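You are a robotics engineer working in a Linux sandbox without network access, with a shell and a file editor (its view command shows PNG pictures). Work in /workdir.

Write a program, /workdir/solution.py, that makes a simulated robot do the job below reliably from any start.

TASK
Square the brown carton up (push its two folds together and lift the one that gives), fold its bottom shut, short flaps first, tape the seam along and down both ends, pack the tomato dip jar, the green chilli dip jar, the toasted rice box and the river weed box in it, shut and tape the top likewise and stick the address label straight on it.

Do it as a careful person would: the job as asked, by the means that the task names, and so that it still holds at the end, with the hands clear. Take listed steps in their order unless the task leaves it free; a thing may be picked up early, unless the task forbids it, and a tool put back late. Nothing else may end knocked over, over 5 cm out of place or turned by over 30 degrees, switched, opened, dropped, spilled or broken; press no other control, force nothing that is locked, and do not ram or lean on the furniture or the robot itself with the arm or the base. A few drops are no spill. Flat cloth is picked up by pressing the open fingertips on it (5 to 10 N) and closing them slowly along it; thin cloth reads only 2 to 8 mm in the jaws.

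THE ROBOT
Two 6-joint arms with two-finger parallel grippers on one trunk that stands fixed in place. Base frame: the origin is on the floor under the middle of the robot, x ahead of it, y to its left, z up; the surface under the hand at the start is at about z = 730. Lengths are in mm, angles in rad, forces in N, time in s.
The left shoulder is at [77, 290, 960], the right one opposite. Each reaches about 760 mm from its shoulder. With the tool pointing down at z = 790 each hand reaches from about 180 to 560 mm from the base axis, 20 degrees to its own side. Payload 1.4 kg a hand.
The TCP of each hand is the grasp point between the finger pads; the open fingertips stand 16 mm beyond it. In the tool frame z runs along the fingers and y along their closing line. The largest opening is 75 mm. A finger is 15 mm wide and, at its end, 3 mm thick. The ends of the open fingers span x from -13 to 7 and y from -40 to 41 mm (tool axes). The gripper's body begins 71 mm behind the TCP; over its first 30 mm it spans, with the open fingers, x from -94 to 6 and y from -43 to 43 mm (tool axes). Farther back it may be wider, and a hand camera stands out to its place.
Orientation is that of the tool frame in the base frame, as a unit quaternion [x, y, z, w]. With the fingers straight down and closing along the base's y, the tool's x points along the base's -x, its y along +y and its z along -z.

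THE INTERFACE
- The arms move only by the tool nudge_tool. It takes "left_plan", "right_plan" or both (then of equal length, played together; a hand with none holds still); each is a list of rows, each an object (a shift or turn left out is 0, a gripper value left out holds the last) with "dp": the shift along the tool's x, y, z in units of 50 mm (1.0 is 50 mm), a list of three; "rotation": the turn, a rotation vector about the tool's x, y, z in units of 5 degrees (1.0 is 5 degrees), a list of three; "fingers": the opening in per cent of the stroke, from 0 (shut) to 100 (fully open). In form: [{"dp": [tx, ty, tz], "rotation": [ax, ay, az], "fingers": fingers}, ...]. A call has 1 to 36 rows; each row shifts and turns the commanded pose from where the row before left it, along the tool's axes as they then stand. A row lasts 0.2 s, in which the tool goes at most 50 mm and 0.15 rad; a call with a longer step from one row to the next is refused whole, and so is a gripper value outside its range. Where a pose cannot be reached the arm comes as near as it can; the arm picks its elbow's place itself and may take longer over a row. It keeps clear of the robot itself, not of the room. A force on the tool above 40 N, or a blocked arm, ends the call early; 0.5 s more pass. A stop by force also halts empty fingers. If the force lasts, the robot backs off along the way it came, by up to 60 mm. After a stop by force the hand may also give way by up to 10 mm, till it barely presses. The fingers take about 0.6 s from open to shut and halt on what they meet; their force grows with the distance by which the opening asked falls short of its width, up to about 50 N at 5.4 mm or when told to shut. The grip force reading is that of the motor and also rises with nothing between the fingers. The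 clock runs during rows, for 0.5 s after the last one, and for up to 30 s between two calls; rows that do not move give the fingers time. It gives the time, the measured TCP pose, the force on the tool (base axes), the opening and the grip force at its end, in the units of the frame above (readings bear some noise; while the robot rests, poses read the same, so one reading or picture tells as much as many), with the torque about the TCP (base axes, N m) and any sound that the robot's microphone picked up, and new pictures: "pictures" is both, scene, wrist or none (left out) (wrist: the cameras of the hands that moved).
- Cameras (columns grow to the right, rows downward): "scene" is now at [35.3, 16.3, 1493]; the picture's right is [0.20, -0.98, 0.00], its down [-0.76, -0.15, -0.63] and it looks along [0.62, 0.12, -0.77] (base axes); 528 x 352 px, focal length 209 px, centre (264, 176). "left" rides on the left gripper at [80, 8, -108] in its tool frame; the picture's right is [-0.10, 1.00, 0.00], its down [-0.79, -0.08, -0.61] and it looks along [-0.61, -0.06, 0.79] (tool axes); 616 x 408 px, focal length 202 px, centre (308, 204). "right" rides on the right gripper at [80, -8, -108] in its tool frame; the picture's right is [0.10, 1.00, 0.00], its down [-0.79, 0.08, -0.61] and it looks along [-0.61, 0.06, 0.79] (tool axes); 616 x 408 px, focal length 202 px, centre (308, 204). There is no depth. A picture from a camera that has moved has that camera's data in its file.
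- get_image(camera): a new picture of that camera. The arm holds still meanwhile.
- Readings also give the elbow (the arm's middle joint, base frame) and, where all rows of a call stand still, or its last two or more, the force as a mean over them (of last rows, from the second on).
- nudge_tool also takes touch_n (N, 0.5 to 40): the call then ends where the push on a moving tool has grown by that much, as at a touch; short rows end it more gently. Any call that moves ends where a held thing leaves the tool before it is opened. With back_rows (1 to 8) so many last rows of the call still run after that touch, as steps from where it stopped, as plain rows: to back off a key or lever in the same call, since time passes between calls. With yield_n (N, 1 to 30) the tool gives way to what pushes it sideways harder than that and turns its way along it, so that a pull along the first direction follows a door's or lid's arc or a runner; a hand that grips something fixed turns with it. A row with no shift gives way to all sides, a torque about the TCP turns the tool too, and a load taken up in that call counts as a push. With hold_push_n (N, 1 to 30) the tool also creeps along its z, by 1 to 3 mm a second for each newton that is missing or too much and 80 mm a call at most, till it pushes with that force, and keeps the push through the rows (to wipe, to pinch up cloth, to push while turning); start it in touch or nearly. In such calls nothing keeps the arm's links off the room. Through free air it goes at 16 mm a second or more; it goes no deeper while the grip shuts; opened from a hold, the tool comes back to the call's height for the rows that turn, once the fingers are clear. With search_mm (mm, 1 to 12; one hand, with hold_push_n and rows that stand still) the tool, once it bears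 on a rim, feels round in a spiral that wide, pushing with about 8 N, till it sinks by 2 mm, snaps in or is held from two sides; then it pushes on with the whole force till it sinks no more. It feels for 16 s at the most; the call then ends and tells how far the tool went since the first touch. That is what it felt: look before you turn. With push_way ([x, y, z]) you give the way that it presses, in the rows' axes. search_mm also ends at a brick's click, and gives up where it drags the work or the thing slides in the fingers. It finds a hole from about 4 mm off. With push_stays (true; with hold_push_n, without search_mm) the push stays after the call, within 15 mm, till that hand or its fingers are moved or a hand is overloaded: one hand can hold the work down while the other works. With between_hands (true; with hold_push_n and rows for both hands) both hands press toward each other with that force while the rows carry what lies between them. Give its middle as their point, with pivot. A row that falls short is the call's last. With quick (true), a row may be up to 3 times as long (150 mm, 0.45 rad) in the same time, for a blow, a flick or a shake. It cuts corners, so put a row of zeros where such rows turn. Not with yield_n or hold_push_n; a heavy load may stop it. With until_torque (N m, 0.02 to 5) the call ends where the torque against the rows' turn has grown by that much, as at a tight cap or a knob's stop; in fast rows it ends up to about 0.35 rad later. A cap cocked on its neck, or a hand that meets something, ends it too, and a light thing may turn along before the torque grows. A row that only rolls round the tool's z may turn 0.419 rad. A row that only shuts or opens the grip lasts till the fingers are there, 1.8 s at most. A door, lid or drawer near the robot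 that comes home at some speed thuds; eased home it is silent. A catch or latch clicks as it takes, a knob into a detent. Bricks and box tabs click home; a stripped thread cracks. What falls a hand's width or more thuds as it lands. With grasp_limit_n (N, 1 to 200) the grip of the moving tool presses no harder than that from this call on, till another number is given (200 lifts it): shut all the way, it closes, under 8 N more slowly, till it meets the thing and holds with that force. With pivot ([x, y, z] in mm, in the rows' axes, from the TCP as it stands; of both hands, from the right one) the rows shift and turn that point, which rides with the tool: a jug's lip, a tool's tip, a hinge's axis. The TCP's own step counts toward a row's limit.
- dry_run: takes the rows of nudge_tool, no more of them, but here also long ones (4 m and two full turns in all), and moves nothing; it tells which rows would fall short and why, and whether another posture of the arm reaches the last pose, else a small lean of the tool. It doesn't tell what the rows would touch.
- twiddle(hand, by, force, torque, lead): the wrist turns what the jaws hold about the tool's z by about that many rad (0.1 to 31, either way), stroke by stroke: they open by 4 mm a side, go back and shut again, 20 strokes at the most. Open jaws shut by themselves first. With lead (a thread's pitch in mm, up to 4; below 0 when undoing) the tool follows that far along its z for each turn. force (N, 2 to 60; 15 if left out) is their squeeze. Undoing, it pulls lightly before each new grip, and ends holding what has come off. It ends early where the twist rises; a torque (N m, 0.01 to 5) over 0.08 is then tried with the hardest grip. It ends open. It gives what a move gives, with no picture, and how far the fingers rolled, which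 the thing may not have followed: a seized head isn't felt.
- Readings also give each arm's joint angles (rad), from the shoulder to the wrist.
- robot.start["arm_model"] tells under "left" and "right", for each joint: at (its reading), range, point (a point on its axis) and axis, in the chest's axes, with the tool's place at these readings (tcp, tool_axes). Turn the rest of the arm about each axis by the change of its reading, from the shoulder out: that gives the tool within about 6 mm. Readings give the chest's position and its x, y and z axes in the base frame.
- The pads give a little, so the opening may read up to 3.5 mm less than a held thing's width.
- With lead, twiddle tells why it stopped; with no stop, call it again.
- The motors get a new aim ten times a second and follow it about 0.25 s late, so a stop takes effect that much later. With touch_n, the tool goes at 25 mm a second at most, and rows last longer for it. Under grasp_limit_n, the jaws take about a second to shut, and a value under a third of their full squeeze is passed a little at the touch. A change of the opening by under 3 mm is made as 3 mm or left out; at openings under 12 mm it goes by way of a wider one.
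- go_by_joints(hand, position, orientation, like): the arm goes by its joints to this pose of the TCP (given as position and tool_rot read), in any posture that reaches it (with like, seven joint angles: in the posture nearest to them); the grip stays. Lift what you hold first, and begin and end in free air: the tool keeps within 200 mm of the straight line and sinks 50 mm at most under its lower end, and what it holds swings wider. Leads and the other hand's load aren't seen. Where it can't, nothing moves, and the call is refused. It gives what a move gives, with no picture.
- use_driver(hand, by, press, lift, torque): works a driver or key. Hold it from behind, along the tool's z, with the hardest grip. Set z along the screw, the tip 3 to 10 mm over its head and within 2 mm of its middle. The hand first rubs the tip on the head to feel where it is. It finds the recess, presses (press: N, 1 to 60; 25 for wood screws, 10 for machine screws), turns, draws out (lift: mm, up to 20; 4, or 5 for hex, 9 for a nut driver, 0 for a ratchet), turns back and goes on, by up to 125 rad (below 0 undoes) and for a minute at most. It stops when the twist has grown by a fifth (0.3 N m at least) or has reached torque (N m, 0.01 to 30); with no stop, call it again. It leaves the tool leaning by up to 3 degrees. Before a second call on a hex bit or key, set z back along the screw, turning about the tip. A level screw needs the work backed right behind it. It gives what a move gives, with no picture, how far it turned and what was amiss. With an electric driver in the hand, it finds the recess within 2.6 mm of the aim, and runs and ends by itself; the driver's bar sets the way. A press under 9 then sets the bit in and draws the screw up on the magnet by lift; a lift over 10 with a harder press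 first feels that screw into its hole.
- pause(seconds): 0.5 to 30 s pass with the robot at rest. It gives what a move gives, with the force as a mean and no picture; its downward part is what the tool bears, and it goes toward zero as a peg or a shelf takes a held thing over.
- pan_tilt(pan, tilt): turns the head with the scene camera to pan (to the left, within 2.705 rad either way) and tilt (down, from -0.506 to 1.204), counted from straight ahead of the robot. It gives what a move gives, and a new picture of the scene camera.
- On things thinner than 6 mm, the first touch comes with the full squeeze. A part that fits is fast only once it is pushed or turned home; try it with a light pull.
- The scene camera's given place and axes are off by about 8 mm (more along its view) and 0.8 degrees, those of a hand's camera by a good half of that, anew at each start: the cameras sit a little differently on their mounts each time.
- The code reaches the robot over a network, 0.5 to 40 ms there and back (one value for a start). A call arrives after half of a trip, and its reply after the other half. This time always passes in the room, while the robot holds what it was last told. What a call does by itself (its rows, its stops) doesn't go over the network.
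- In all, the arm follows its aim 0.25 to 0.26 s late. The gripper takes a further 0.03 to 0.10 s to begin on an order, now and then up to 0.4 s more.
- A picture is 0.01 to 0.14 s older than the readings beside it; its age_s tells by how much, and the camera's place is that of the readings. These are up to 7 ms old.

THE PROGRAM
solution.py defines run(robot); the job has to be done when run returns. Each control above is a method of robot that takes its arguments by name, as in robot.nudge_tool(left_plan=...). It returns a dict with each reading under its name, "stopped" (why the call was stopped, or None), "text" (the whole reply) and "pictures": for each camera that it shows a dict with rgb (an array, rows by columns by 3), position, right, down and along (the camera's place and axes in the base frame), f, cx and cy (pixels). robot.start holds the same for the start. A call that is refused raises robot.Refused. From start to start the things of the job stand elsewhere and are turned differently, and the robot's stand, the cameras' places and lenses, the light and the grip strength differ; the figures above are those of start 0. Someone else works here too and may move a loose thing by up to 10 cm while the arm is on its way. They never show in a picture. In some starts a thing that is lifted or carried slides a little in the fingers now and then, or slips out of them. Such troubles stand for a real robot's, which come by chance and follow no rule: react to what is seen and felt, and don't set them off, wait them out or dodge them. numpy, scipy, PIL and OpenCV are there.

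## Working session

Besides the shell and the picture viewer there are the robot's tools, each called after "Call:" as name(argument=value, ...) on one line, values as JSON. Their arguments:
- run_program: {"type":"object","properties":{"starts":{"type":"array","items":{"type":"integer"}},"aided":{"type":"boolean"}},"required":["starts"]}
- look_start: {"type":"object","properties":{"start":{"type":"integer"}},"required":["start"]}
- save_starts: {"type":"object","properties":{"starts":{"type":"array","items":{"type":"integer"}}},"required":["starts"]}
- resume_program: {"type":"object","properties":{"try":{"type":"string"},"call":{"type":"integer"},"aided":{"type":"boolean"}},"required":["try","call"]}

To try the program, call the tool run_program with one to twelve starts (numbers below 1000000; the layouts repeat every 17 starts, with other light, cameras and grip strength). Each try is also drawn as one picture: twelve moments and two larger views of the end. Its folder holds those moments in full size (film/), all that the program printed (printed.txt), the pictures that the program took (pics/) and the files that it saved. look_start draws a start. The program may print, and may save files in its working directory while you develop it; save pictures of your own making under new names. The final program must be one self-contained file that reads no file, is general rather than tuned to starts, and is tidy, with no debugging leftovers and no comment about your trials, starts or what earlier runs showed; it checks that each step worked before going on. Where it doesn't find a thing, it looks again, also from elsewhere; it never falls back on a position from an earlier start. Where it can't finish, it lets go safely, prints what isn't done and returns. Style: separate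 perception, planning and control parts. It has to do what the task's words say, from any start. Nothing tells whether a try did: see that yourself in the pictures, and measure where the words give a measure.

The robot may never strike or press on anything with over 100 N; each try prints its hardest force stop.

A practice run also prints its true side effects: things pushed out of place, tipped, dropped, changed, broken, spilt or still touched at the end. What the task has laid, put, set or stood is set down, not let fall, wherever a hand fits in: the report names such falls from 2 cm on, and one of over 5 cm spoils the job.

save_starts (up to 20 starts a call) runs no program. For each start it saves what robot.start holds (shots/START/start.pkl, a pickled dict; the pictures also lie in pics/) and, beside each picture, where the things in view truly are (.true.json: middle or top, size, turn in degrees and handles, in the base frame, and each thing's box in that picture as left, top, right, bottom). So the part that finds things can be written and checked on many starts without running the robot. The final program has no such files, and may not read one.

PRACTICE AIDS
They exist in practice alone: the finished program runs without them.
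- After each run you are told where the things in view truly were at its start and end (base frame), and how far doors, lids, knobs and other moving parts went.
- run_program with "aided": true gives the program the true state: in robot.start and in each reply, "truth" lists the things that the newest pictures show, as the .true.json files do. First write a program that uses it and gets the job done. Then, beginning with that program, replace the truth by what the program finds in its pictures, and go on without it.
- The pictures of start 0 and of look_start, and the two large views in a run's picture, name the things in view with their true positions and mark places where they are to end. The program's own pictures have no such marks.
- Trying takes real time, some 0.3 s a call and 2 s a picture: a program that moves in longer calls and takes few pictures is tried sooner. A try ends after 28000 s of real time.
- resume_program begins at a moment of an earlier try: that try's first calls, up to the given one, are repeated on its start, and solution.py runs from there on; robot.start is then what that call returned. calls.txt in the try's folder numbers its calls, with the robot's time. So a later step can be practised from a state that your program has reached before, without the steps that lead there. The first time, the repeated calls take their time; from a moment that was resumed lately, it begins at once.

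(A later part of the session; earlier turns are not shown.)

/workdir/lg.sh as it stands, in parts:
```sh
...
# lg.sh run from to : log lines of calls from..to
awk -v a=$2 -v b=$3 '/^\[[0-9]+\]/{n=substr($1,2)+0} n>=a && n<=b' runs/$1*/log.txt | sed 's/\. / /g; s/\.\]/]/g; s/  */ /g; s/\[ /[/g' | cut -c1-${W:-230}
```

```bash
cd /workdir; tail -2 /tmp/mem.txt; for s in 0 7; do n=$(grep -m1 '!!' runs/116_start$s/log.txt | awk -F'[][]' '{print $2}'); grep -n "" runs/116_start$s/log.txt | sed 's/^[0-9]*://' | awk -F'[][]' -v n=$n '$2>=n-30 && $2<=n' | cut -c1-190 | sed 's/  */ /g' | tail -28; echo; done; sed -n 132,146p src/35_plans.py
```

```text
Mem:            3984         378        3104          13         739        3606
 08:54:53 up 12:01,  0 users,  load average: 0.24, 0.50, 0.42
[57] plan squaring_place 1.5s <[ 425. -190. 730.] x[-24. -97. 0.] z[ 0. 0. 100.]> 1.0
[58] plan move_away 0.9s Hold(left <[ 0. 0. 36.] x[ -0. -100. 0.] z[ 0. 0. -100.]> 75) <[421. 69. 730.] x[-71. 70. -0.] z[ -0. 0. 100.]>
[59] R [ 131. -563. 985.] lag[ 0. -2. -0.] w0.0
[60] L [508. 47. 821.] lag[-1. -1. -1.] w74.6
[61] find ['left'] toaste [505. 47. 730.] yaw 135 | moved [-1. 1. -0.] | TRUE [([507.0, 48.0, 750.0], -45.0, 0)]
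[62] L [506. 49. 816.] lag[-0. -1. 4.] w74.6
[63] L [506. 48. 818.] lag[-0. -0. 2.] w74.6
[64] L [506. 47. 821.] lag[-1. 0. -1.] w74.6
[65] L [505. 48. 821.] lag[ 0. -0. -1.] w74.6
[66] L [507. 45. 778.] lag[-2. 3. -8.] w74.6
[67] L [504. 50. 768.] lag[ 1. -3. 2.] w74.6
[68] L [505. 49. 752.] lag[-0. -1. -2.] w74.6
[69] L [503. 49. 748.] lag[ 2. -2. 2.] w42.6
[70] L [499. 54. 768.] lag[ 4. -4. 10.] w42.6
[71] L [415. 78. 771.] lag[ 4. -6. 7.] w42.6
[73] L [419. 71. 779.] lag[-0. 0. -1.] w42.6
[74] L [421. 68. 750.] lag[-2. 3. -5.] w42.6
[75] L [419. 69. 749.] lag[-1. 2. -1.] w42.6
[76] L [420. 70. 749.] lag[-1. 1. -1.] w63.6
[77] L [417. 73. 814.] lag[ 1. -2. 4.] w63.6
[78] find ['left'] toaste [420. 69. 730.] yaw 136 | moved [-1. 0. 0.] | TRUE [([421.0, 71.0, 750.0], -44.0, 0)]
[78] plan fold_pitches 0.0s 16.0 0.0
[78] plan fold_pitches 0.0s 16.0 0.0
[78] plan fold_pitches 0.0s 16.0 0.0
[79] L [500. -19. 749.] lag[ 1. -0. -1.] w28.2
[80] L [500. -20. 749.] lag[ 2. 0. -0.] w13.3
[81] L [500. -19. 748.] lag[1. 0. 0.] w33.1
[81] !! square Trouble('the left fingers shut on something') square_up:2720 square:2748 approach:2494 go:2451 check_empty:2459

[121] find ['left', 'right'] carton [ 441. -174. 811.] yaw -102 Y[ 98. -21. -0.] sh 2 | moved [-2. 0. -0.] | TRUE carton [ 448. -171. 809.] yaw -102 Y[ 98. -20. 0.] sh 2 
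[122] L [462. -54. 745.] lag[ 0. -2. 1.] w0.0 R [ 379. -445. 749.] lag[-0. -1. 0.] w19.7
[123] L [463. -56. 748.] lag[-1. 1. -2.] w0.0
[124] L [463. -56. 748.] lag[-1. 1. -1.] w0.0
[125] L [461. -55. 745.] lag[ 1. -1. 2.] w0.0
[126] L [461. -53. 728.] lag[ 1. -3. -0.] p[ 0. 0. -2.] F[0. 0. 0.] w0.0 R [ 380. -447. 736.] lag[-1. 1. -6.] p[ 0. 0. -2.] F[ 1. -1. 5.] w16.6
[127] L [458. -70. 728.] lag[ 2. 2. -0.] p[-0. -1. -2.] F[-2. 2. 1.] w0.0 R [ 383. -433. 736.] lag[-1. -0. -0.] p[ 0. 1. -2.] F[ 1. -2. 2.] w16.7
[128] L [459. -71. 729.] lag[ 1. 1. -1.] p[-1. -3. -1.] F[2. 4. 2.] w0.0 R [ 383. -432. 736.] lag[-1. -1. 0.] p[ 1. 3. -0.] F[ 1. -4. 0.] w16.4
[129] L [459. -70. 727.] lag[ 1. -1. 1.] p[-1. -7. -1.] F[-0. 9. 2.] w0.0 R [ 383. -433. 738.] lag[-1. 1. 4.] p[ 1. 7. -0.] F[-2. -6. -0.] w16.1
[130] L [460. -68. 727.] lag[-0. -2. 1.] p[ -2. -10. -1.] F[ 2. 10. 1.] w0.0 J0.13@4 R [ 384. -435. 744.] lag[-2. 4. 5.] p[ 2. 10. -1.] F[ -2. -11. -0.] w17.9 J0.15@4
[131] L [460. -68. 726.] lag[-0. -2. 1.] p[ -2. -11. -1.] F[ 0. 13. 2.] w0.0 J0.15@4 R [ 384. -436. 746.] lag[-2. 4. 4.] p[ 2. 11. -1.] F[ -3. -13. 0.] w17.8 J0.17@4
[132] L [460. -67. 726.] lag[-0. -4. 2.] p[ -3. -13. -1.] F[-1. 15. 1.] w0.0 J0.17@4 R [ 384. -436. 747.] lag[-2. 5. 4.] p[ 3. 13. -1.] F[ -4. -12. -0.] w17.8 J0.20@4
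[133] L [460. -67. 726.] lag[-1. -3. 1.] p[ -3. -13. -1.] F[ 1. 13. 0.] w0.0 J0.17@4 R [ 383. -433. 763.] lag[0. 5. 4.] p[ 3. 13. -2.] F[ -2. -14. 2.] w17.8 J0.20@4
[134] L [460. -67. 727.] lag[-1. -3. 1.] p[ -2. -12. -1.] F[ 1. 12. 1.] w0.0 J0.15@4 R [ 385. -426. 782.] lag[-1. 5. 5.] p[ 2. 12. -2.] F[ -1. -12. 1.] w18.0 J0.18@4
[135] L [460. -69. 727.] lag[-1. -2. 1.] p[ -2. -10. -1.] F[4. 6. 0.] w0.0 J0.12@4 R [ 385. -416. 802.] lag[1. 4. 4.] p[ 2. 10. -2.] F[ -0. -10. 2.] w18.2 J0.15@4
[136] L [460. -69. 727.] lag[-0. -2. 1.] p[-2. -8. -1.] F[2. 7. 2.] w0.0 R [ 388. -400. 826.] lag[1. 2. 2.] p[ 2. 8. -3.] F[-0. -8. 4.] w18.2 J0.12@4
[137] L [459. -69. 727.] lag[-0. -1. 1.] p[-1. -6. -1.] F[-1. 8. 0.] w0.0 R [ 395. -365. 855.] lag[-0. -5. -2.] p[ 1. 6. -2.] F[-0. -7. 6.] w18.5
[138] L [459. -70. 727.] lag[0. 0. 0.] p[-1. -5. -1.] F[2. 5. 1.] w0.0 R [ 404. -325. 873.] lag[ -1. -11. -2.] p[ 1. 5. -1.] F[ 1. -4. 2.] w18.7
[139] L [459. -72. 727.] lag[-0. 1. 1.] p[-1. -3. -1.] F[-0. 3. 2.] w0.0 R [ 410. -287. 883.] lag[ 1. -11. -3.] p[1. 3. 0.] F[-2. -2. -0.] w18.7
[140] L [460. -72. 728.] lag[-0. 2. -0.] p[-1. -2. -1.] F[-2. 5. 0.] w0.0 R [ 418. -263. 880.] lag[ 0. 3. -1.] p[1. 2. 0.] F[-3. -4. 0.] w18.6
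[141] L [459. -71. 727.] lag[0. 0. 1.] p[ 0. 0. -0.] F[-2. 3. 1.] w0.0 R [ 416. -265. 877.] lag[ 0. -6. -17.] p[ 0. 0. -3.] F[-1. -1. 8.] w19.1
[142] L [459. -70. 727.] lag[ 0. -1. 1.] p[ 0. 0. -0.] F[-1. 1. -1.] w0.0 R [ 428. -257. 870.] lag[-12. -14. -30.] p[ 0. 0. -3.] F[-0. 1. 9.] w19.3
[143] L [477. 29. 823.] lag[3. 1. 6.] w0.0
[144] L [237. 432. 985.] lag[-2. 0. 0.] w0.0
[146] R [ 412. -284. 918.] lag[ 1. -2. 2.] w18.8
[147] R [ 132. -566. 986.] lag[-0. 1. -1.] w18.8
[149] find ['left'] carton [ 436. -194. 811.] yaw -104 Y[ 97. -24. 0.] sh 67 Fb=4 Ft=-3 | moved [ 3. 19. 0.] | TRUE carton [ 443. -190. 809.] yaw -104 Y[ 97. -25. 0.] sh 67 
[149] !! square Trouble('the carton did not stay square') square_up:2720 square:2775

    FOLD_HEIGHTS, FOLD_LEANS = {-1: 3.0, 1: 9.6}, {-1: 30, 1: 24}
    FOLD_WAYS = {-1: ((-192, 30), (-192, 3), (-180, 3), (-205, 25), (-280, 100)),
                 1: ((192, 30), (192, 9), (135, 110), (10, 150), (10, 60))}

    @staticmethod
    def fold_tool(frame, side, pitch, x, z, height=None):
        """A waypoint with a fingertip's corner before the left (-1) or the right (1) fold.

        The hand leans, and is so far open that the corner is at that height while the other finger is on the table."""
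        R = rx(pitch) @ rz(-6 * side) @ ry(side * Planner.FOLD_LEANS[side]) @ axes(-Z, -Y)
        opening = np.max((height or Planner.FOLD_HEIGHTS[side]) / np.abs(R[..., 2, 1])) - 6
        opening *= opening > 3
        corner = vec(6.5, side * (opening / 2 + 3), 16)
        return Go(frame * tip_pose(vec(x, -10, z), R, corner), opening, at=corner)
```

```bash
cd /workdir && grep -n "def square(self)" -A52 runs/111_start11/solution.py | cut -d- -f2- | tail -32;  n=$(grep -m1 '== square' runs/111_start11/log.txt | awk -F'[][]' '{print $2}'); awk -F'[][]' -v n=$n '$2>=n-24 && $2<=n' runs/111_start11/log.txt | cut -c1-190 | sed 's/  */ /g' | tail -22
```

```text
            """Have the right fold where it is when its wall has risen by that angle."""
            place = fold + 150 * vec(cos(rise) - 1, sin(rise) - sin(Carton.FLAT))
            way = unit(vec(foot[0] - place[0], 0, (foot[1] - place[1]) * np.interp(rise, (50, 80), (1, 0))))
            self.bear(legs(frame, pitches, (foot, place), (-force * way[0] * X - Z, force * way)), speed=80)

        carton, pitches = self.approach("carton", plan)
        frame = Planner.flat_frame(carton.pose)
        self.move_all(legs(frame, pitches, ((-192, -1), (192, 5)), (-1.5 * Z, -1.5 * Z)), speed=30)
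        self.move_all(legs(frame, pitches, zip((-179, 179), tips()[:, 1]), (1.5 * (X - Z), -1.5 * (X + Z))), speed=30)
        foot, fold = tips()
        for rise, force in ((2.1, 3.5), (8, 10), (9, 18 + 3 * min(self.attempt, 2)), (14, 13), (22, 9), (30, 7), (40, 6)):
            push(rise, force)
        if fold[0] - foot[0] - norm(np.subtract(*tips())) < 8:
            for rise, force in ((30, 4), (15, 3), (3, 1)):
                push(rise, force)
            raise Trouble("the fold did not give")
        for rise, force in ((55, 5), (70, 4), (85, 3), (100, 2.5)):
            push(rise, force)
        for height in (135, 115):
            self.move_all(legs(frame, pitches, (foot, (fold[0] - 165, height)), (-0.5 * Z, -3 * Z)), speed=40)
        self.move(self.left, [legs(frame, pitches, [place], [0 * Z])[self.left] for place in Planner.FOLD_WAYS[-1][-2:]])
        for height in (80, 55, 40):
            self.move(self.right, Planner.fold_tool(frame, 1, pitches[1], fold[0] - 165, height).to, speed=60)
        self.world.put(carton.folded(shear=135))
        self.park(self.left)
        self.move(self.right, Go(Planner.fold_tool(frame, 1, pitches[1], fold[0] - 150, 195).to, push=0 * Z), speed=45)
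        self.world.put(carton.folded(shear=87))
        self.park(self.right)
        if abs(self.locate(self.carton, self.left, spread=Carton.LOOSE).shear - 88) > 12:
            raise Trouble("the carton did not stay square")

    def set_up(self, end):
[160] L [402. 43. 728.] lag[ 3. -5. 3.] p[ -0. -16. -1.] F[-1. 17. 0.] w0.0 J0.22@4 R [ 401. -337. 749.] lag[2. 3. 8.] p[ 0. 16. -1.] F[ -1. -16. 1.] w14.3 J0.26@4
[161] L [403. 42. 728.] lag[ 2. -3. 3.] p[ -0. -15. -1.] F[ 0. 15. -0.] w0.0 J0.19@4 R [ 402. -336. 753.] lag[2. 3. 7.] p[ 0. 15. -1.] F[ 0. -15. 1.] w14.5 J0.23@4
[162] L [404. 41. 729.] lag[ 1. -3. 3.] p[ -0. -13. -1.] F[-0. 11. 2.] w0.0 J0.17@4 R [ 401. -334. 758.] lag[2. 2. 7.] p[ 0. 13. -1.] F[ 2. -14. -0.] w14.5 J0.20@4
[163] L [404. 40. 729.] lag[ 1. -1. 3.] p[-0. -9. -1.] F[-1. 9. 3.] w0.0 J0.11@4 R [ 400. -330. 775.] lag[ 3. 4. 10.] p[ 0. 9. -1.] F[ 2. -10. -0.] w15.0 J0.15@4
[164] L [404. 39. 729.] lag[ 1. -1. 3.] p[-0. -7. -1.] F[0. 6. 3.] w0.0 R [ 402. -326. 793.] lag[ 1. 10. 11.] p[ 0. 7. -2.] F[-1. -9. 1.] w15.0 J0.13@4
[165] L [405. 38. 730.] lag[-0. -0. 1.] p[-0. -6. -1.] F[-0. 6. -0.] w0.0 R [ 403. -315. 814.] lag[ 0. 13. 11.] p[ 0. 6. -2.] F[-1. -6. -1.] w15.2 J0.13@4
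[166] L [406. 38. 730.] lag[-1. 0. 2.] p[-0. -5. -1.] F[-2. 5. 2.] w0.0 R [ 406. -276. 847.] lag[-2. 3. 4.] p[ 0. 5. -2.] F[ 1. -6. 3.] w15.4
[167] L [406. 38. 730.] lag[-1. 0. 2.] p[-0. -4. -1.] F[-2. 4. 0.] w0.0 R [ 406. -233. 870.] lag[-2. -5. -1.] p[ 0. 4. -1.] F[-1. -3. 3.] w15.4
[168] L [406. 39. 730.] lag[-0. -0. 1.] p[-0. -3. -1.] F[-1. 2. 1.] w0.0 R [ 406. -191. 879.] lag[-2. -9. -2.] p[ 0. 3. -0.] F[ 2. -2. 3.] w15.6
[169] L [406. 38. 730.] lag[-1. 0. 1.] p[-0. -3. -1.] F[1. 2. 1.] w0.0 R [ 404. -160. 874.] lag[-0. -0. 2.] p[ 0. 2. -0.] F[-1. -3. 1.] w15.4
[170] L [406. 39. 730.] lag[-1. -1. 1.] p[-0. -0. -0.] F[-1. 0. -0.] w0.0 R [ 408. -161. 872.] lag[ -4. -10. -11.] p[-0. -0. -3.] F[1. 1. 7.] w15.8
[171] L [406. 39. 730.] lag[-1. -1. 1.] p[-0. -0. -0.] F[-0. 1. 1.] w0.0 R [ 406. -161. 847.] lag[ -2. -11. -7.] p[-0. -0. -3.] F[-0. 1. 4.] w15.8
[172] L [404. 140. 825.] lag[1. 1. 4.] w0.0
[173] R [ 401. -171. 818.] lag[ 3. -1. -12.] p[-0. -0. -3.] F[-1. -2. 7.] w15.6
[174] R [ 403. -166. 819.] lag[ 1. -6. -39.] p[-0. -0. -3.] F[-2. -6. 18.] w15.8
[175] R [ 405. -160. 821.] lag[ -1. -12. -55.] p[-0. -0. -3.] F[-3. -9. 24.] w16.1 J0.13@4
[176] L [238. 434. 987.] lag[-3. -2. -2.] w0.0
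[178] R [ 402. -184. 916.] lag[ 2. -2. 5.] w15.6
[179] R [ 134. -565. 984.] lag[-3. -0. 1.] w15.6
[182] find ['left'] carton [406. -97. 810.] yaw -94 Y[100. -8. -1.] sh 90 Fb=3 Rb=4 Rt=5 Lb=4 | moved [ -3. -29. -1.] | TRUE None
[182] == square
[182] plan upend 0.2s back Hold(left <[ 0. 53. 0.] x[-87. -50. 0.] z[ 50. -87. 0.]> 70) -35.0 <[ 445. -105. 854.] x[ 91. -42. 0.] z[42. 91. 0.]>
```

```bash
cd /workdir && wc -l src/*.py && cat x.py && cat src/60_job.py
```

```text
   627 src/10_geometry.py
   336 src/20_perception.py
   139 src/25_finding.py
   206 src/30_planning.py
   395 src/35_plans.py
    95 src/36_closing.py
   123 src/37_taping.py
    56 src/38_packing.py
    33 src/39_label.py
   260 src/40_control.py
   144 src/45_eyes.py
   155 src/50_hands.py
   300 src/60_job.py
   141 src/62_closing.py
    95 src/63_taping.py
    40 src/64_packing.py
    71 src/65_label.py
    74 src/70_run.py
  3290 total
TRIES=2


# ======================================================================
# The job
# ======================================================================

class Job(Hands):
    """The steps of the job. Each can be begun anew after trouble."""
    ATTEMPTS = 4

    def __init__(self, rig):
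        super().__init__(rig)
        self.place = self.gun_home = self.slope = None
        self.attempt = 0

    @property
    def carton(self):
        return self.world["carton"]

    def survey(self):
        """Find everything, and calibrate the arms and the cameras on it."""
        self.world.put(Thing("surroundings", [block((100, 900), (-900, 900), (0, 90)),
                                              block((690, 900), (-900, 900), (0, 400))]))
        self.park(self.left, self.right)
        first, views = self.eyes.find_table(), []
        if "carton" not in self.world.things:
            self.seek(Carton())
        for arm in (self.right, self.left):
            postures = self.plan.lookouts(arm, Planner.flat_frame(self.carton.pose).p, 11, (250, 400), 50)
            while postures:
                q = postures.pop(int(np.argmin([np.abs(q - arm.q_goal).max() for q in postures])))
                try:
                    self.go(arm, q, 0)
                except Trouble:
                    continue
                views.append(self.rig.look(arm.name))
            self.park(arm)
        if not self.eyes.calibrate(first, views):
            raise Trouble("the cameras could not be calibrated")
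        view = self.rig.look("scene")
        for kind in (Gun(), Label(), *GOODS):
            if kind.name not in self.world.things:
                self.seek(kind)
            elif not self.eyes.fit([view], self.world[kind.name], leeway(2, 2), 8):
                self.locate(self.world[kind.name])
        self.place = self.plan.work_place()

    def seek(self, kind):
        """Look all over the table, with both hands' cameras, for a thing that has not been seen yet."""
        for arm, side in ((self.left, 1), (self.right, -1)):
            for q in self.plan.lookouts(arm, self.world.table.pose((-100, 200 * side, 0)), 3, (280, 420), 50):
                self.go(arm, q)
                if self.eyes.discover(self.rig.look(arm.name), kind):
                    return self.park(arm)
            self.park(arm)
        raise Trouble(f"the {kind.name} was not found")

    # ---------------------------------------------------------------- making room

    def clear(self, rooms, better_not=()):
        """Take the goods out of some rooms, if possible to places outside further ones too. Tells whether all are out."""
        self.eyes.refresh()
        for _ in range(10):
            inside = [good for good in self.world.goods() if good.gap(rooms) < 0]
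            if not (any(self.carry(good, self.plan.move_away, rooms, better_not) for good in inside)
                    or any(self.get_at(good, rooms) for good in inside)):
                return not inside
        return False

    def clear_work_place(self):
        rooms = self.plan.work_room(self.place)
        if not (self.clear(rooms) or self.clear(rooms[:1], rooms)):
            raise Trouble("the work place could not be cleared")

    def get_at(self, good, rooms):
        """Make it easier to take a good: take a neighbour away, or pull it nearer. Tells whether there was a way."""
        def plan(packet):
            arm, touch, _ = chosen = best_of(self.plan.pulls(packet), f"reach the {packet.name}")
            return chosen, lambda packet: {arm: Go(touch.pose(packet.pose, 30 * Z), 0)}

        around = [*rooms, Solid(good.pose, (190, 190, 400), True)]
        for other in sorted(self.world.goods(), key=lambda other: norm(other.pose.p - good.pose.p))[1:]:
            if other.gap(around[-1:]) < 0 and self.carry(other, self.plan.move_away, around):
                return True
        if isinstance(good, Jar) or not self.plan.pulls(good):
            return False
        packet, (arm, touch, goal) = self.approach(good.name, plan)
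        self.drag(packet.pose, goal, {arm: touch}, 3.5)
        return bool(self.locate(packet.at(goal), arm))

    def fetch(self, good, choice, *details):
        """Pick a good up with the hold that a choice gives for it. Returns its hand and its goal, or None if there is no choice."""
        def plan(now):
            chosen = first if now is good else choice(now, *details)
            if not chosen:
                raise Trouble(f"no way was found to take the {good.name}")
            return chosen, lambda now: {chosen[0].arm: Go(chosen[0].hover(now.pose), chosen[0].opening)}

        first = choice(good, *details)
        if not first:
            return None
        seen, (hold, goal) = self.approach(good.name, plan)
        self.pick(seen, hold)
        return hold.arm, goal

    def carry(self, good, choice, *details):
        """Put a good elsewhere on the table. Tells whether the choice gave a way to do so."""
        fetched = self.fetch(good, choice, *details)
        return fetched and self.locate(self.set_down(*fetched), fetched[0])

    def make_room(self):
        """Drag the flat carton to where both hands can square it, with the goods out of their way."""
        def here():
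            return Planner.flat_frame(self.carton.pose)

        def squaring_room(frame):
            return [solid.placed(frame) for solid in self.plan.squaring_room()]

        work_room, far_room = self.plan.work_room(self.place), self.plan.far_room(self.place)
        self.locate(self.carton)
        for _ in range(3):
            if self.plan.fold_pitches(here()):
                far = any(good.gap(far_room) < 0 for good in self.world.goods())
                return far and self.clear(far_room + squaring_room(here()), work_room)
            goal, haste = self.plan.squaring_place()
            if not self.clear(Planner.swept_room(here(), goal, haste) + squaring_room(goal), work_room):
                raise Trouble("no room could be made for squaring the carton")
            for _ in range(6):
                if self.plan.fold_pitches(here()) or np.all(np.less(here().gap(goal), (4, 0.03))):
                    break
                self.drag_carton(goal, haste)
        raise Trouble("the flat carton could not be brought to a place where it can be squared")

    def drag_carton(self, goal, haste):
        def plan(carton):
            start = Planner.flat_frame(carton.pose)
            length, angle = start.gap(goal)
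            end = slide(start, goal, np.minimum(1, min(0.65 / (angle + 1e-3), 1 / haste if length > 40 else 1)), haste)
            touches = self.plan.carton_drag(start, end)
            return (touches, end), lambda carton: {
                arm: Go(touch.pose(Planner.flat_frame(carton.pose), 30 * Z), 0) for arm, touch in touches.items()}
        carton, (touches, end) = self.approach("carton", plan)
        self.drag(Planner.flat_frame(carton.pose), end, touches, 4.0)
        self.locate(carton.at(end * Planner.flat_frame(carton.pose).inverse() * carton.pose), self.left, self.right)

    # ---------------------------------------------------------------- squaring and standing

    def square_up(self):
        if self.carton.shear < 70:
            self.make_room()
            self.square()

    def square(self):
        """Push the folds together, lift the right one, and overbend the walls so that they rest square."""
        arms, heights = (self.left, self.right), (None, (None, 11.0, 8.5)[self.attempt % 3])

        def legs(frame, pitches, places, pushes=(None, None)):
            ways = {}
            for arm, side, pitch, place, height, push in zip(arms, (-1, 1), pitches, places, heights, pushes):
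                ways[arm] = Planner.fold_tool(frame, side, pitch, *place, height)
                ways[arm].push = None if push is None else frame.R @ push
            return ways

        def plan(carton):
            pitches = self.plan.fold_pitches(Planner.flat_frame(carton.pose))
            if not pitches:
                raise Trouble("the carton lies where it cannot be squared")
            return pitches, lambda carton: legs(Planner.flat_frame(carton.pose), pitches, ((-192, 18), (192, 24)))

        def tips():
            return np.array([frame.local(arm.pose(leg.at))[::2] for arm, leg in legs(frame, pitches, ((0, 0), (0, 0))).items()])

        def push(rise, force):
            """Have the right fold where it is when its wall has risen by that angle."""
            place = fold + 150 * vec(cos(rise) - 1, sin(rise) - sin(Carton.FLAT))
            way = unit(vec(foot[0] - place[0], 0, (foot[1] - place[1]) * np.interp(rise, (50, 80), (1, 0))))
            self.bear(legs(frame, pitches, (foot, place), (-force * way[0] * X - Z, force * way)), speed=80)

        carton, pitches = self.approach("carton", plan)
        frame = Planner.flat_frame(carton.pose)
        self.move_all(legs(frame, pitches, ((-192, -1), (192, 5)), (-1.5 * Z, -1.5 * Z)), speed=30)
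        self.move_all(legs(frame, pitches, zip((-179, 179), tips()[:, 1]), (1.5 * (X - Z), -1.5 * (X + Z))), speed=30)
        foot, fold = tips()
        more = 2 * min(self.attempt, 2)
        for rise, force in ((2.1, 3.5), (7, 10), (8, 13 + more), (14, 13), (22, 12), (30, 10 + more / 2), (40, 9 + more / 2)):
            push(rise, force)
        if fold[0] - foot[0] - norm(np.subtract(*tips())) < 8:
            for rise, force in ((30, 4), (15, 3), (3, 1)):
                push(rise, force)
            raise Trouble("the fold did not give")
        for rise, force in ((55, 7), (70, 5), (85, 3.5), (100, 2.5)):
            push(rise, force)
        for height in (135, 115):
            self.move_all(legs(frame, pitches, (foot, (fold[0] - 165, height)), (-0.5 * Z, -3 * Z)), speed=40)
        self.move(self.left, [legs(frame, pitches, [place], [0 * Z])[self.left] for place in Planner.FOLD_WAYS[-1][-2:]])
        for height in (80, 60, 40):
            if self.right.lag[2] > -25:
                self.move(self.right, Planner.fold_tool(frame, 1, pitches[1], fold[0] - 165, height).to, speed=60)
        carton = carton.at(carton.pose.moved(40 * frame.R[:, 0]))
        self.world.put(carton.folded(shear=135))
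        self.park(self.left)
        self.move(self.right, Go(Planner.fold_tool(frame, 1, pitches[1], fold[0] - 150, 195).to, push=0 * Z), speed=45)
        self.world.put(carton.folded(shear=87))
        self.park(self.right)
        if abs(self.locate(self.carton, self.left, spread=Carton.LOOSE).shear - 88) > 12:
            raise Trouble("the carton did not stay square")

    def set_up(self, end):
        """Stand the carton at the work place with an end up."""
        for _ in range(5):
            upward = self.carton.pose.R[2, 1] * Carton.ENDS[end]
            if upward > 0.7:
                self.clear_work_place()
                return self.bring_to_place(end)
            if upward < -0.7:
                self.tip_over()
            else:
                self.upend(end)
        raise Trouble(f"the carton does not stand with its {end} up")

    def upend(self, end):
        """Take the lying carton by its upper long flap and stand it with that end up."""
        def entry(carton, wall, hold, bend):
            return Pose((carton.flap(wall, end) * hold.pose).p, (carton.flap(wall, end, bend) * hold.pose).R)

        def plan(carton):
            wall, hold, bend, _ = chosen = self.plan.upend(end, self.place)
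            return chosen, lambda carton: {hold.arm: Go(entry(carton, wall, hold, bend).backed(hold.way_in), hold.opening)}

        carton, (wall, hold, bend, goal) = self.approach("carton", plan, spread=Carton.LOOSE)
        arm = hold.arm
        self.move(arm, entry(carton, wall, hold, bend), speed=80)
        self.move(arm, Go((carton.flap(wall, end, bend) * hold.pose).moved(8 * Z), 30), speed=60)
        self.grip_card(hold)
        self.move(arm, [carton.at(Planner.upending(carton, goal, part)).flap(wall, end, bend * max(0, 1 - 3 * part))
                        * hold.pose for part in np.linspace(0, 1, 7)[1:]])
        self.stand(carton.at(goal).folded({(wall, end): 0}), wall, end, hold)

    def tip_over(self):
        """Lay the upturned carton on its far wall."""
        self.lead_pinched(Planner.PINCH_AT, self.plan.tipping, hanging=(2, 3, 4))

    def lead_pinched(self, at, way, hanging=()):
        """Lead the carton between a fingertip of each hand through the poses that a way gives for it."""
        def legs(frame, gap=0, force=0, lift=0):
            ways = {arm: -np.sign(touch.point[0]) * frame.R[:, 0] for arm, touch in touches.items()}
            return {arm: Go(touch.pose(frame, -gap * ways[arm]), 0, force * ways[arm] + lift * Z, touch.tip)
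                    for arm, touch in touches.items()}

        def plan(carton):
            touches.update(self.plan.pinch(at, way(carton)))
            return None, lambda carton: legs(carton.pose, 30)

        touches, force = {}, Planner.PINCH
        carton, _ = self.approach("carton", plan, spread=Carton.LOOSE)
        frames = way(carton)
        self.move_all(legs(carton.pose), speed=50)
        self.bear(legs(carton.pose, 0, force))
        for i in range(1, len(frames.p)):
            self.move_all(legs(frames[i], 0, force, Carton.WEIGHT / 2 * (i in hanging)), speed=40, rest=3 * (i in hanging))
        self.bear(legs(frames[-1]))
        self.move_all(legs(frames[-1], 35), speed=80)
        self.locate(self.world.put(carton.at(frames[-1].moved(3 * Z * bool(hanging)))), spread=Carton.LOOSE)

    def stand(self, carton, wall, end, hold):
        """Lower the carton, held by a flap, to where it is to stand, and let it go."""
        self.world.put(carton)
        self.move(hold.arm, carton.flap(wall, end) * hold.pose, speed=50)
        self.rig.settle(hold.arm, within=2.5, tries=2)
        self.release(Hold(hold.arm, hold.pose, 30, 60))
        self.locate(carton, hold.arm, spread=Carton.LOOSE)

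    def bring_to_place(self, end, slack=1.0):
        """Take the standing carton to the work place, unless it is there but for some slack."""
        goal = self.carton.standing(self.place, end)
        for _ in range(4):
            if np.all(np.less(self.carton.pose.gap(goal), slack * vec(14, 0.1))):
                return
            self.clear_work_place()
            if self.world.packed or min(self.carton.flaps[wall, end] for wall in Carton.long_walls(end)) > 20:
                self.lead_pinched(20 * Carton.ENDS[end] * Y, lambda carton: carton.pose.towards(goal, np.linspace(0, 1, 3)))
            else:
                self.carry_by_flap(end, goal)
        raise Trouble("the carton could not be brought to the work place")

    def keep_in_place(self, end):
        """Bring the carton back if it has strayed far, or at all after trouble."""
        self.bring_to_place(end, 1.0 if self.attempt else 2.0)

    def carry_by_flap(self, end, goal):
        def plan(carton):
            wall, hold = chosen = self.plan.shift(end, goal)
            return chosen, lambda carton: {hold.arm: Go(hold.hover(carton.flap(wall, end)), hold.opening)}

        carton, (wall, hold) = self.approach("carton", plan, spread=Carton.LOOSE)
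        self.move(hold.arm, carton.flap(wall, end) * hold.pose, speed=80)
        self.grip_card(hold)
        self.move(hold.arm, [(carton.at(carton.pose.towards(goal, part)).flap(wall, end) * hold.pose).moved(22 * Z)
                             for part in np.linspace(0, 1, 4)], speed=100)
        self.stand(carton.at(goal), wall, end, hold)
```

```bash
cd /workdir && cat src/50_hands.py && cat src/70_run.py
```

```text
class Hands:
    """The moves that all steps are made of."""

    def __init__(self, rig):
        self.rig, self.left, self.right = rig, rig.left, rig.right
        self.world, self.origins = World(), {}
        self.eyes, self.plan = Eyes(rig, self.world), LabellingPlanner(self.world, rig.left, rig.right)

    def move(self, arm, way, **options):
        self.rig.move(**{arm.name: way}, **options)

    def move_all(self, ways, **options):
        self.rig.move(**{arm.name: way for arm, way in ways.items()}, **options)

    def bear(self, legs, **options):
        self.rig.bear(**{arm.name: leg for arm, leg in legs.items()}, **options)

    def go(self, arm, to, opening=None, **room):
        """Take a hand through free air to a pose or a posture."""
        q = to if isinstance(to, np.ndarray) else arm.model.inverse(to)[0]
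        widest = arm.opening if opening is None else max(opening, arm.opening)
        if np.abs(q - arm.q_goal).max() < 0.01 and opening is None:
            return
        space = self.plan.space(arm, widest, **room)
        if arm.held is None:
            space.held = np.vstack([hand_balls(part * widest)[:FINGER_BALLS] for part in (0, 0.5)])
        way = [Go(posture, opening) for posture in space.route(arm.q_goal, q)]
        if opening is not None and opening < widest - 3:
            first = way[0].to
            way.insert(0, Go(arm.q_goal + (first - arm.q_goal) * 50 / max(50, arm.goal.gap(arm.model.forward(first))[0])))
        self.move(arm, way, speed=230, spin=0.7)
        if arm.adrift or np.abs(arm.q_goal - arm.q + arm.trim).max() > 0.02 or arm.trim.any():
            self.rig.anchor(arm)
        if opening == 0:
            self.check_empty(arm)

    def check_empty(self, arm):
        """Make sure that fingers which were told to shut have caught nothing."""
        if arm.width > 1.5:
            self.rig.grip(arm, 0)
        if arm.width > 1.5:
            self.rig.grip(arm, arm.width + 20)
            raise Trouble(f"the {arm.name} fingers shut on something")

    def park(self, *arms):
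        for arm in arms:
            self.go(arm, Planner.PARKS[arm.name])

    def locate(self, thing, *arms, **options):
        """A thing as it is now. If it is not seen, the hands make way and then look for it themselves."""
        seen = self.eyes.find(thing, *arms, **options)
        idle = [arm for arm in (self.right, self.left) if not arm.busy]
        if not seen and idle:
            self.park(*idle)
            seen = self.eyes.find(thing, **options)
        for arm in idle * (not seen):
            for q in self.plan.lookouts(arm, thing.pose.p, 2, (220, 380), 30):
                self.go(arm, q)
                seen = seen or self.eyes.find(thing, arm, **options)
            self.park(arm)
            if seen:
                break
        if not seen:
            raise Trouble(f"the {thing.name} was not found")
        return seen

    def approach(self, name, plan, **options):
        """Bring hands to their places before a thing, anew if it is then seen elsewhere.

        The plan takes the thing and gives what was chosen, and a function that gives for
        the thing a waypoint for each hand. Returns the thing and what was chosen."""
        for _ in range(4):
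            thing = self.world[name]
            chosen, hover = plan(thing)
            legs = hover(thing)
            self.park(*[arm for arm in (self.left, self.right) if arm is not next(iter(legs)) and not arm.busy])
            for arm, leg in legs.items():
                self.go(arm, leg.to, leg.opening)
            goals = [arm.q_goal for arm in legs]
            seen = self.locate(thing, *legs, **options)
            length, angle = thing.pose.gap(seen.pose)
            if length < 14 and angle < 0.14 and all(arm.q_goal is q for arm, q in zip(legs, goals)):
                self.move_all(hover(seen), speed=80)
                self.rig.settle(*legs)
                return seen, chosen
        raise Trouble(f"the {name} does not stay in its place")

    def drag(self, start, goal, touches, force):
        """Press fingertips on a thing that they hover over, and lead its frame from a start to a goal."""
        def legs(frame, height, pushes):
            return {arm.name: Go(touch.pose(frame, height * Z), push=pushes[arm], at=touch.tip) for arm, touch in touches.items()}
        weight = {arm: -force * Z for arm in touches}
        self.rig.move(**legs(start, 0, {arm: 0 * Z for arm in touches}), speed=50)
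        self.rig.bear(**legs(start, 0, weight))
        count = 1 + int(max(norm(goal(touch.point) - start(touch.point)) for touch in touches.values()) / 30)
        frames = [slide(start, goal, part) for part in np.linspace(0, 1, count + 1)]
        friction = dict.fromkeys(touches, 0.4 * force)
        for before, after in zip(frames, frames[1:]):
            ways = {arm: unit(after(touch.point) - before(touch.point) + 1e-6 * X) for arm, touch in touches.items()}
            self.rig.move(**legs(after, 0, {arm: weight[arm] + friction[arm] * ways[arm] for arm in touches}), speed=80)
            for arm, touch in touches.items():
                friction[arm] = np.clip(friction[arm] + 0.7 * arm.error(touch.tip) @ ways[arm], 0, force)
        self.rig.bear(**{arm.name: Go(arm.pose, push=0 * Z, at=touch.tip) for arm, touch in touches.items()})
        self.move_all({arm: arm.goal.moved(30 * Z) for arm in touches})

    def grasp(self, thing, hold):
        """Close in on a thing that the hand hovers before, and grip it."""
        arm, pose = hold.arm, thing.pose * hold.pose
        self.move(arm, pose.backed(20), speed=110)
        self.rig.settle(arm, within=1.5, tries=1)
        self.move(arm, pose, speed=60)
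        self.rig.grip(arm, 0, grasp_limit_n=thing.SQUEEZE)

    def pick(self, thing, hold):
        arm = hold.arm
        self.grasp(thing, hold)
        if abs(arm.width - thing.GIRTH) > 8:
            self.release(hold)
            raise Trouble(f"the grip missed the {thing.name}")
        arm.take(thing, Hold(arm, hold.pose, min(hold.opening, 64), hold.way_in))
        self.origins[thing.name] = self.world.things.pop(thing.name).pose
        self.move(arm, arm.pose.moved(30 * Z), speed=80)

    def set_down(self, arm, goal, height=30):
        """Carry what a hand holds to a pose and let it go there."""
        thing, hold = arm.holds
        pose = goal * hold.settled(0.5)
        self.go(arm, pose.moved(height * Z))
        self.rig.settle(arm, within=1.5)
        self.move(arm, pose.moved(-3 * Z), speed=50)
        arm.unload()
        self.move(arm, pose)
        self.release(hold)
        return self.world.put(thing.at(goal))

    def lift_off(self, arm, touch):
        """Ease a pressing fingertip and raise it."""
        self.bear({arm: Go(arm.pose, push=0 * Z, at=touch.tip)})
        self.move(arm, arm.goal.moved(30 * Z))

    def release(self, hold):
        arm = hold.arm
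        self.rig.grip(arm, hold.opening)
        arm.holds = arm.held = None
        arm.unload()
        self.move(arm, arm.goal.backed(hold.way_in), speed=110)

    def grip_card(self, hold):
        self.rig.grip(hold.arm, 0, grasp_limit_n=Carton.SQUEEZE)
        if not 1.0 < hold.arm.width < 6:
            self.release(hold)
            raise Trouble("the grip missed the flap")
        hold.arm.holds = (self.world["carton"], hold)

    # ---------------------------------------------------------------- the whole

    def steps(self):
        """What is to be done, in its order: the words for it, a method, and what that takes."""
        return [("find the things", self.survey),
                ("square the carton up", self.square_up),
                ("stand it bottom up", self.set_up, "bottom"),
                ("fold its bottom", self.fold_flaps, "bottom"),
                ("tape its bottom", self.tape, "bottom"),
                ("turn it over", self.set_up, "top"),
                *[(f"pack the {good.name}", self.pack, good.name) for good in GOODS],
                ("fold its top", self.fold_flaps, "top"),
                ("tape its top", self.tape, "top"),
                ("lay the label on it", self.stick_label),
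                ("press the label on", self.smooth_label)]

    def persist(self, words, method, *details):
        """Do a step, if need be in several attempts. Tells whether it is done."""
        for self.attempt in range(self.ATTEMPTS):
            try:
                method(*details)
                return True
            except Exception as trouble:
                print(f"Trouble with the step '{words}': {trouble}")
                self.recover()
        return False

    def recover(self):
        """Stop pushing, get both hands free and out of the way, and look at the table anew."""
        for remedy in (self.ease, self.free_hands, self.free_hands, self.look_anew):
            try:
                remedy()
            except Exception as trouble:
                print(f"Trouble in getting clear: {trouble}")

    def ease(self):
        self.move_all({arm: Go(arm.pose, push=0 * Z) for arm in (self.left, self.right)}, speed=80)

    def free_hands(self):
        """Put back what the hands have taken up, but for a label that is still to be laid, and park them."""
        arms = (self.right, self.left)
        for arm in arms:
            thing = arm.holds and arm.holds[0]
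            if thing and (arm.lost_hold or thing.name in self.world.things):
                self.rig.grip(arm, 24)
                arm.holds = arm.held = None
                arm.unload()
                self.world.things.setdefault(thing.name, thing.at(self.origins.get(thing.name)))
        for arm in arms:
            self.move(arm, self.plan.retreat(arm), speed=70)
        for arm in sorted(arms, key=lambda arm: arm.holds is not None):
            if arm.holds and arm.holds[0].name in self.origins:
                self.set_down(arm, self.origins[arm.holds[0].name])
            self.park(arm)

    def look_anew(self):
        if self.place is not None:
            self.eyes.refresh()
            if not self.eyes.find_among(self.carton.variants()):
                self.locate(self.carton, spread=Carton.LOOSE)

    def do(self):
        """Do the job. Returns the words for the steps that are not done."""
        steps = self.steps()
        while steps and self.persist(*steps[0]):
            steps.pop(0)
        ending = [("put the tape gun back", self.return_gun), ("take the hands away", self.free_hands)]
        return [step[0] for step in steps] + [step[0] for step in ending if not self.persist(*step)]


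def run(robot):
    undone = Job(Rig(robot)).do()
    print("Not done: " + "; ".join(undone) + "." if undone else "The carton is packed, taped and labelled.")
```

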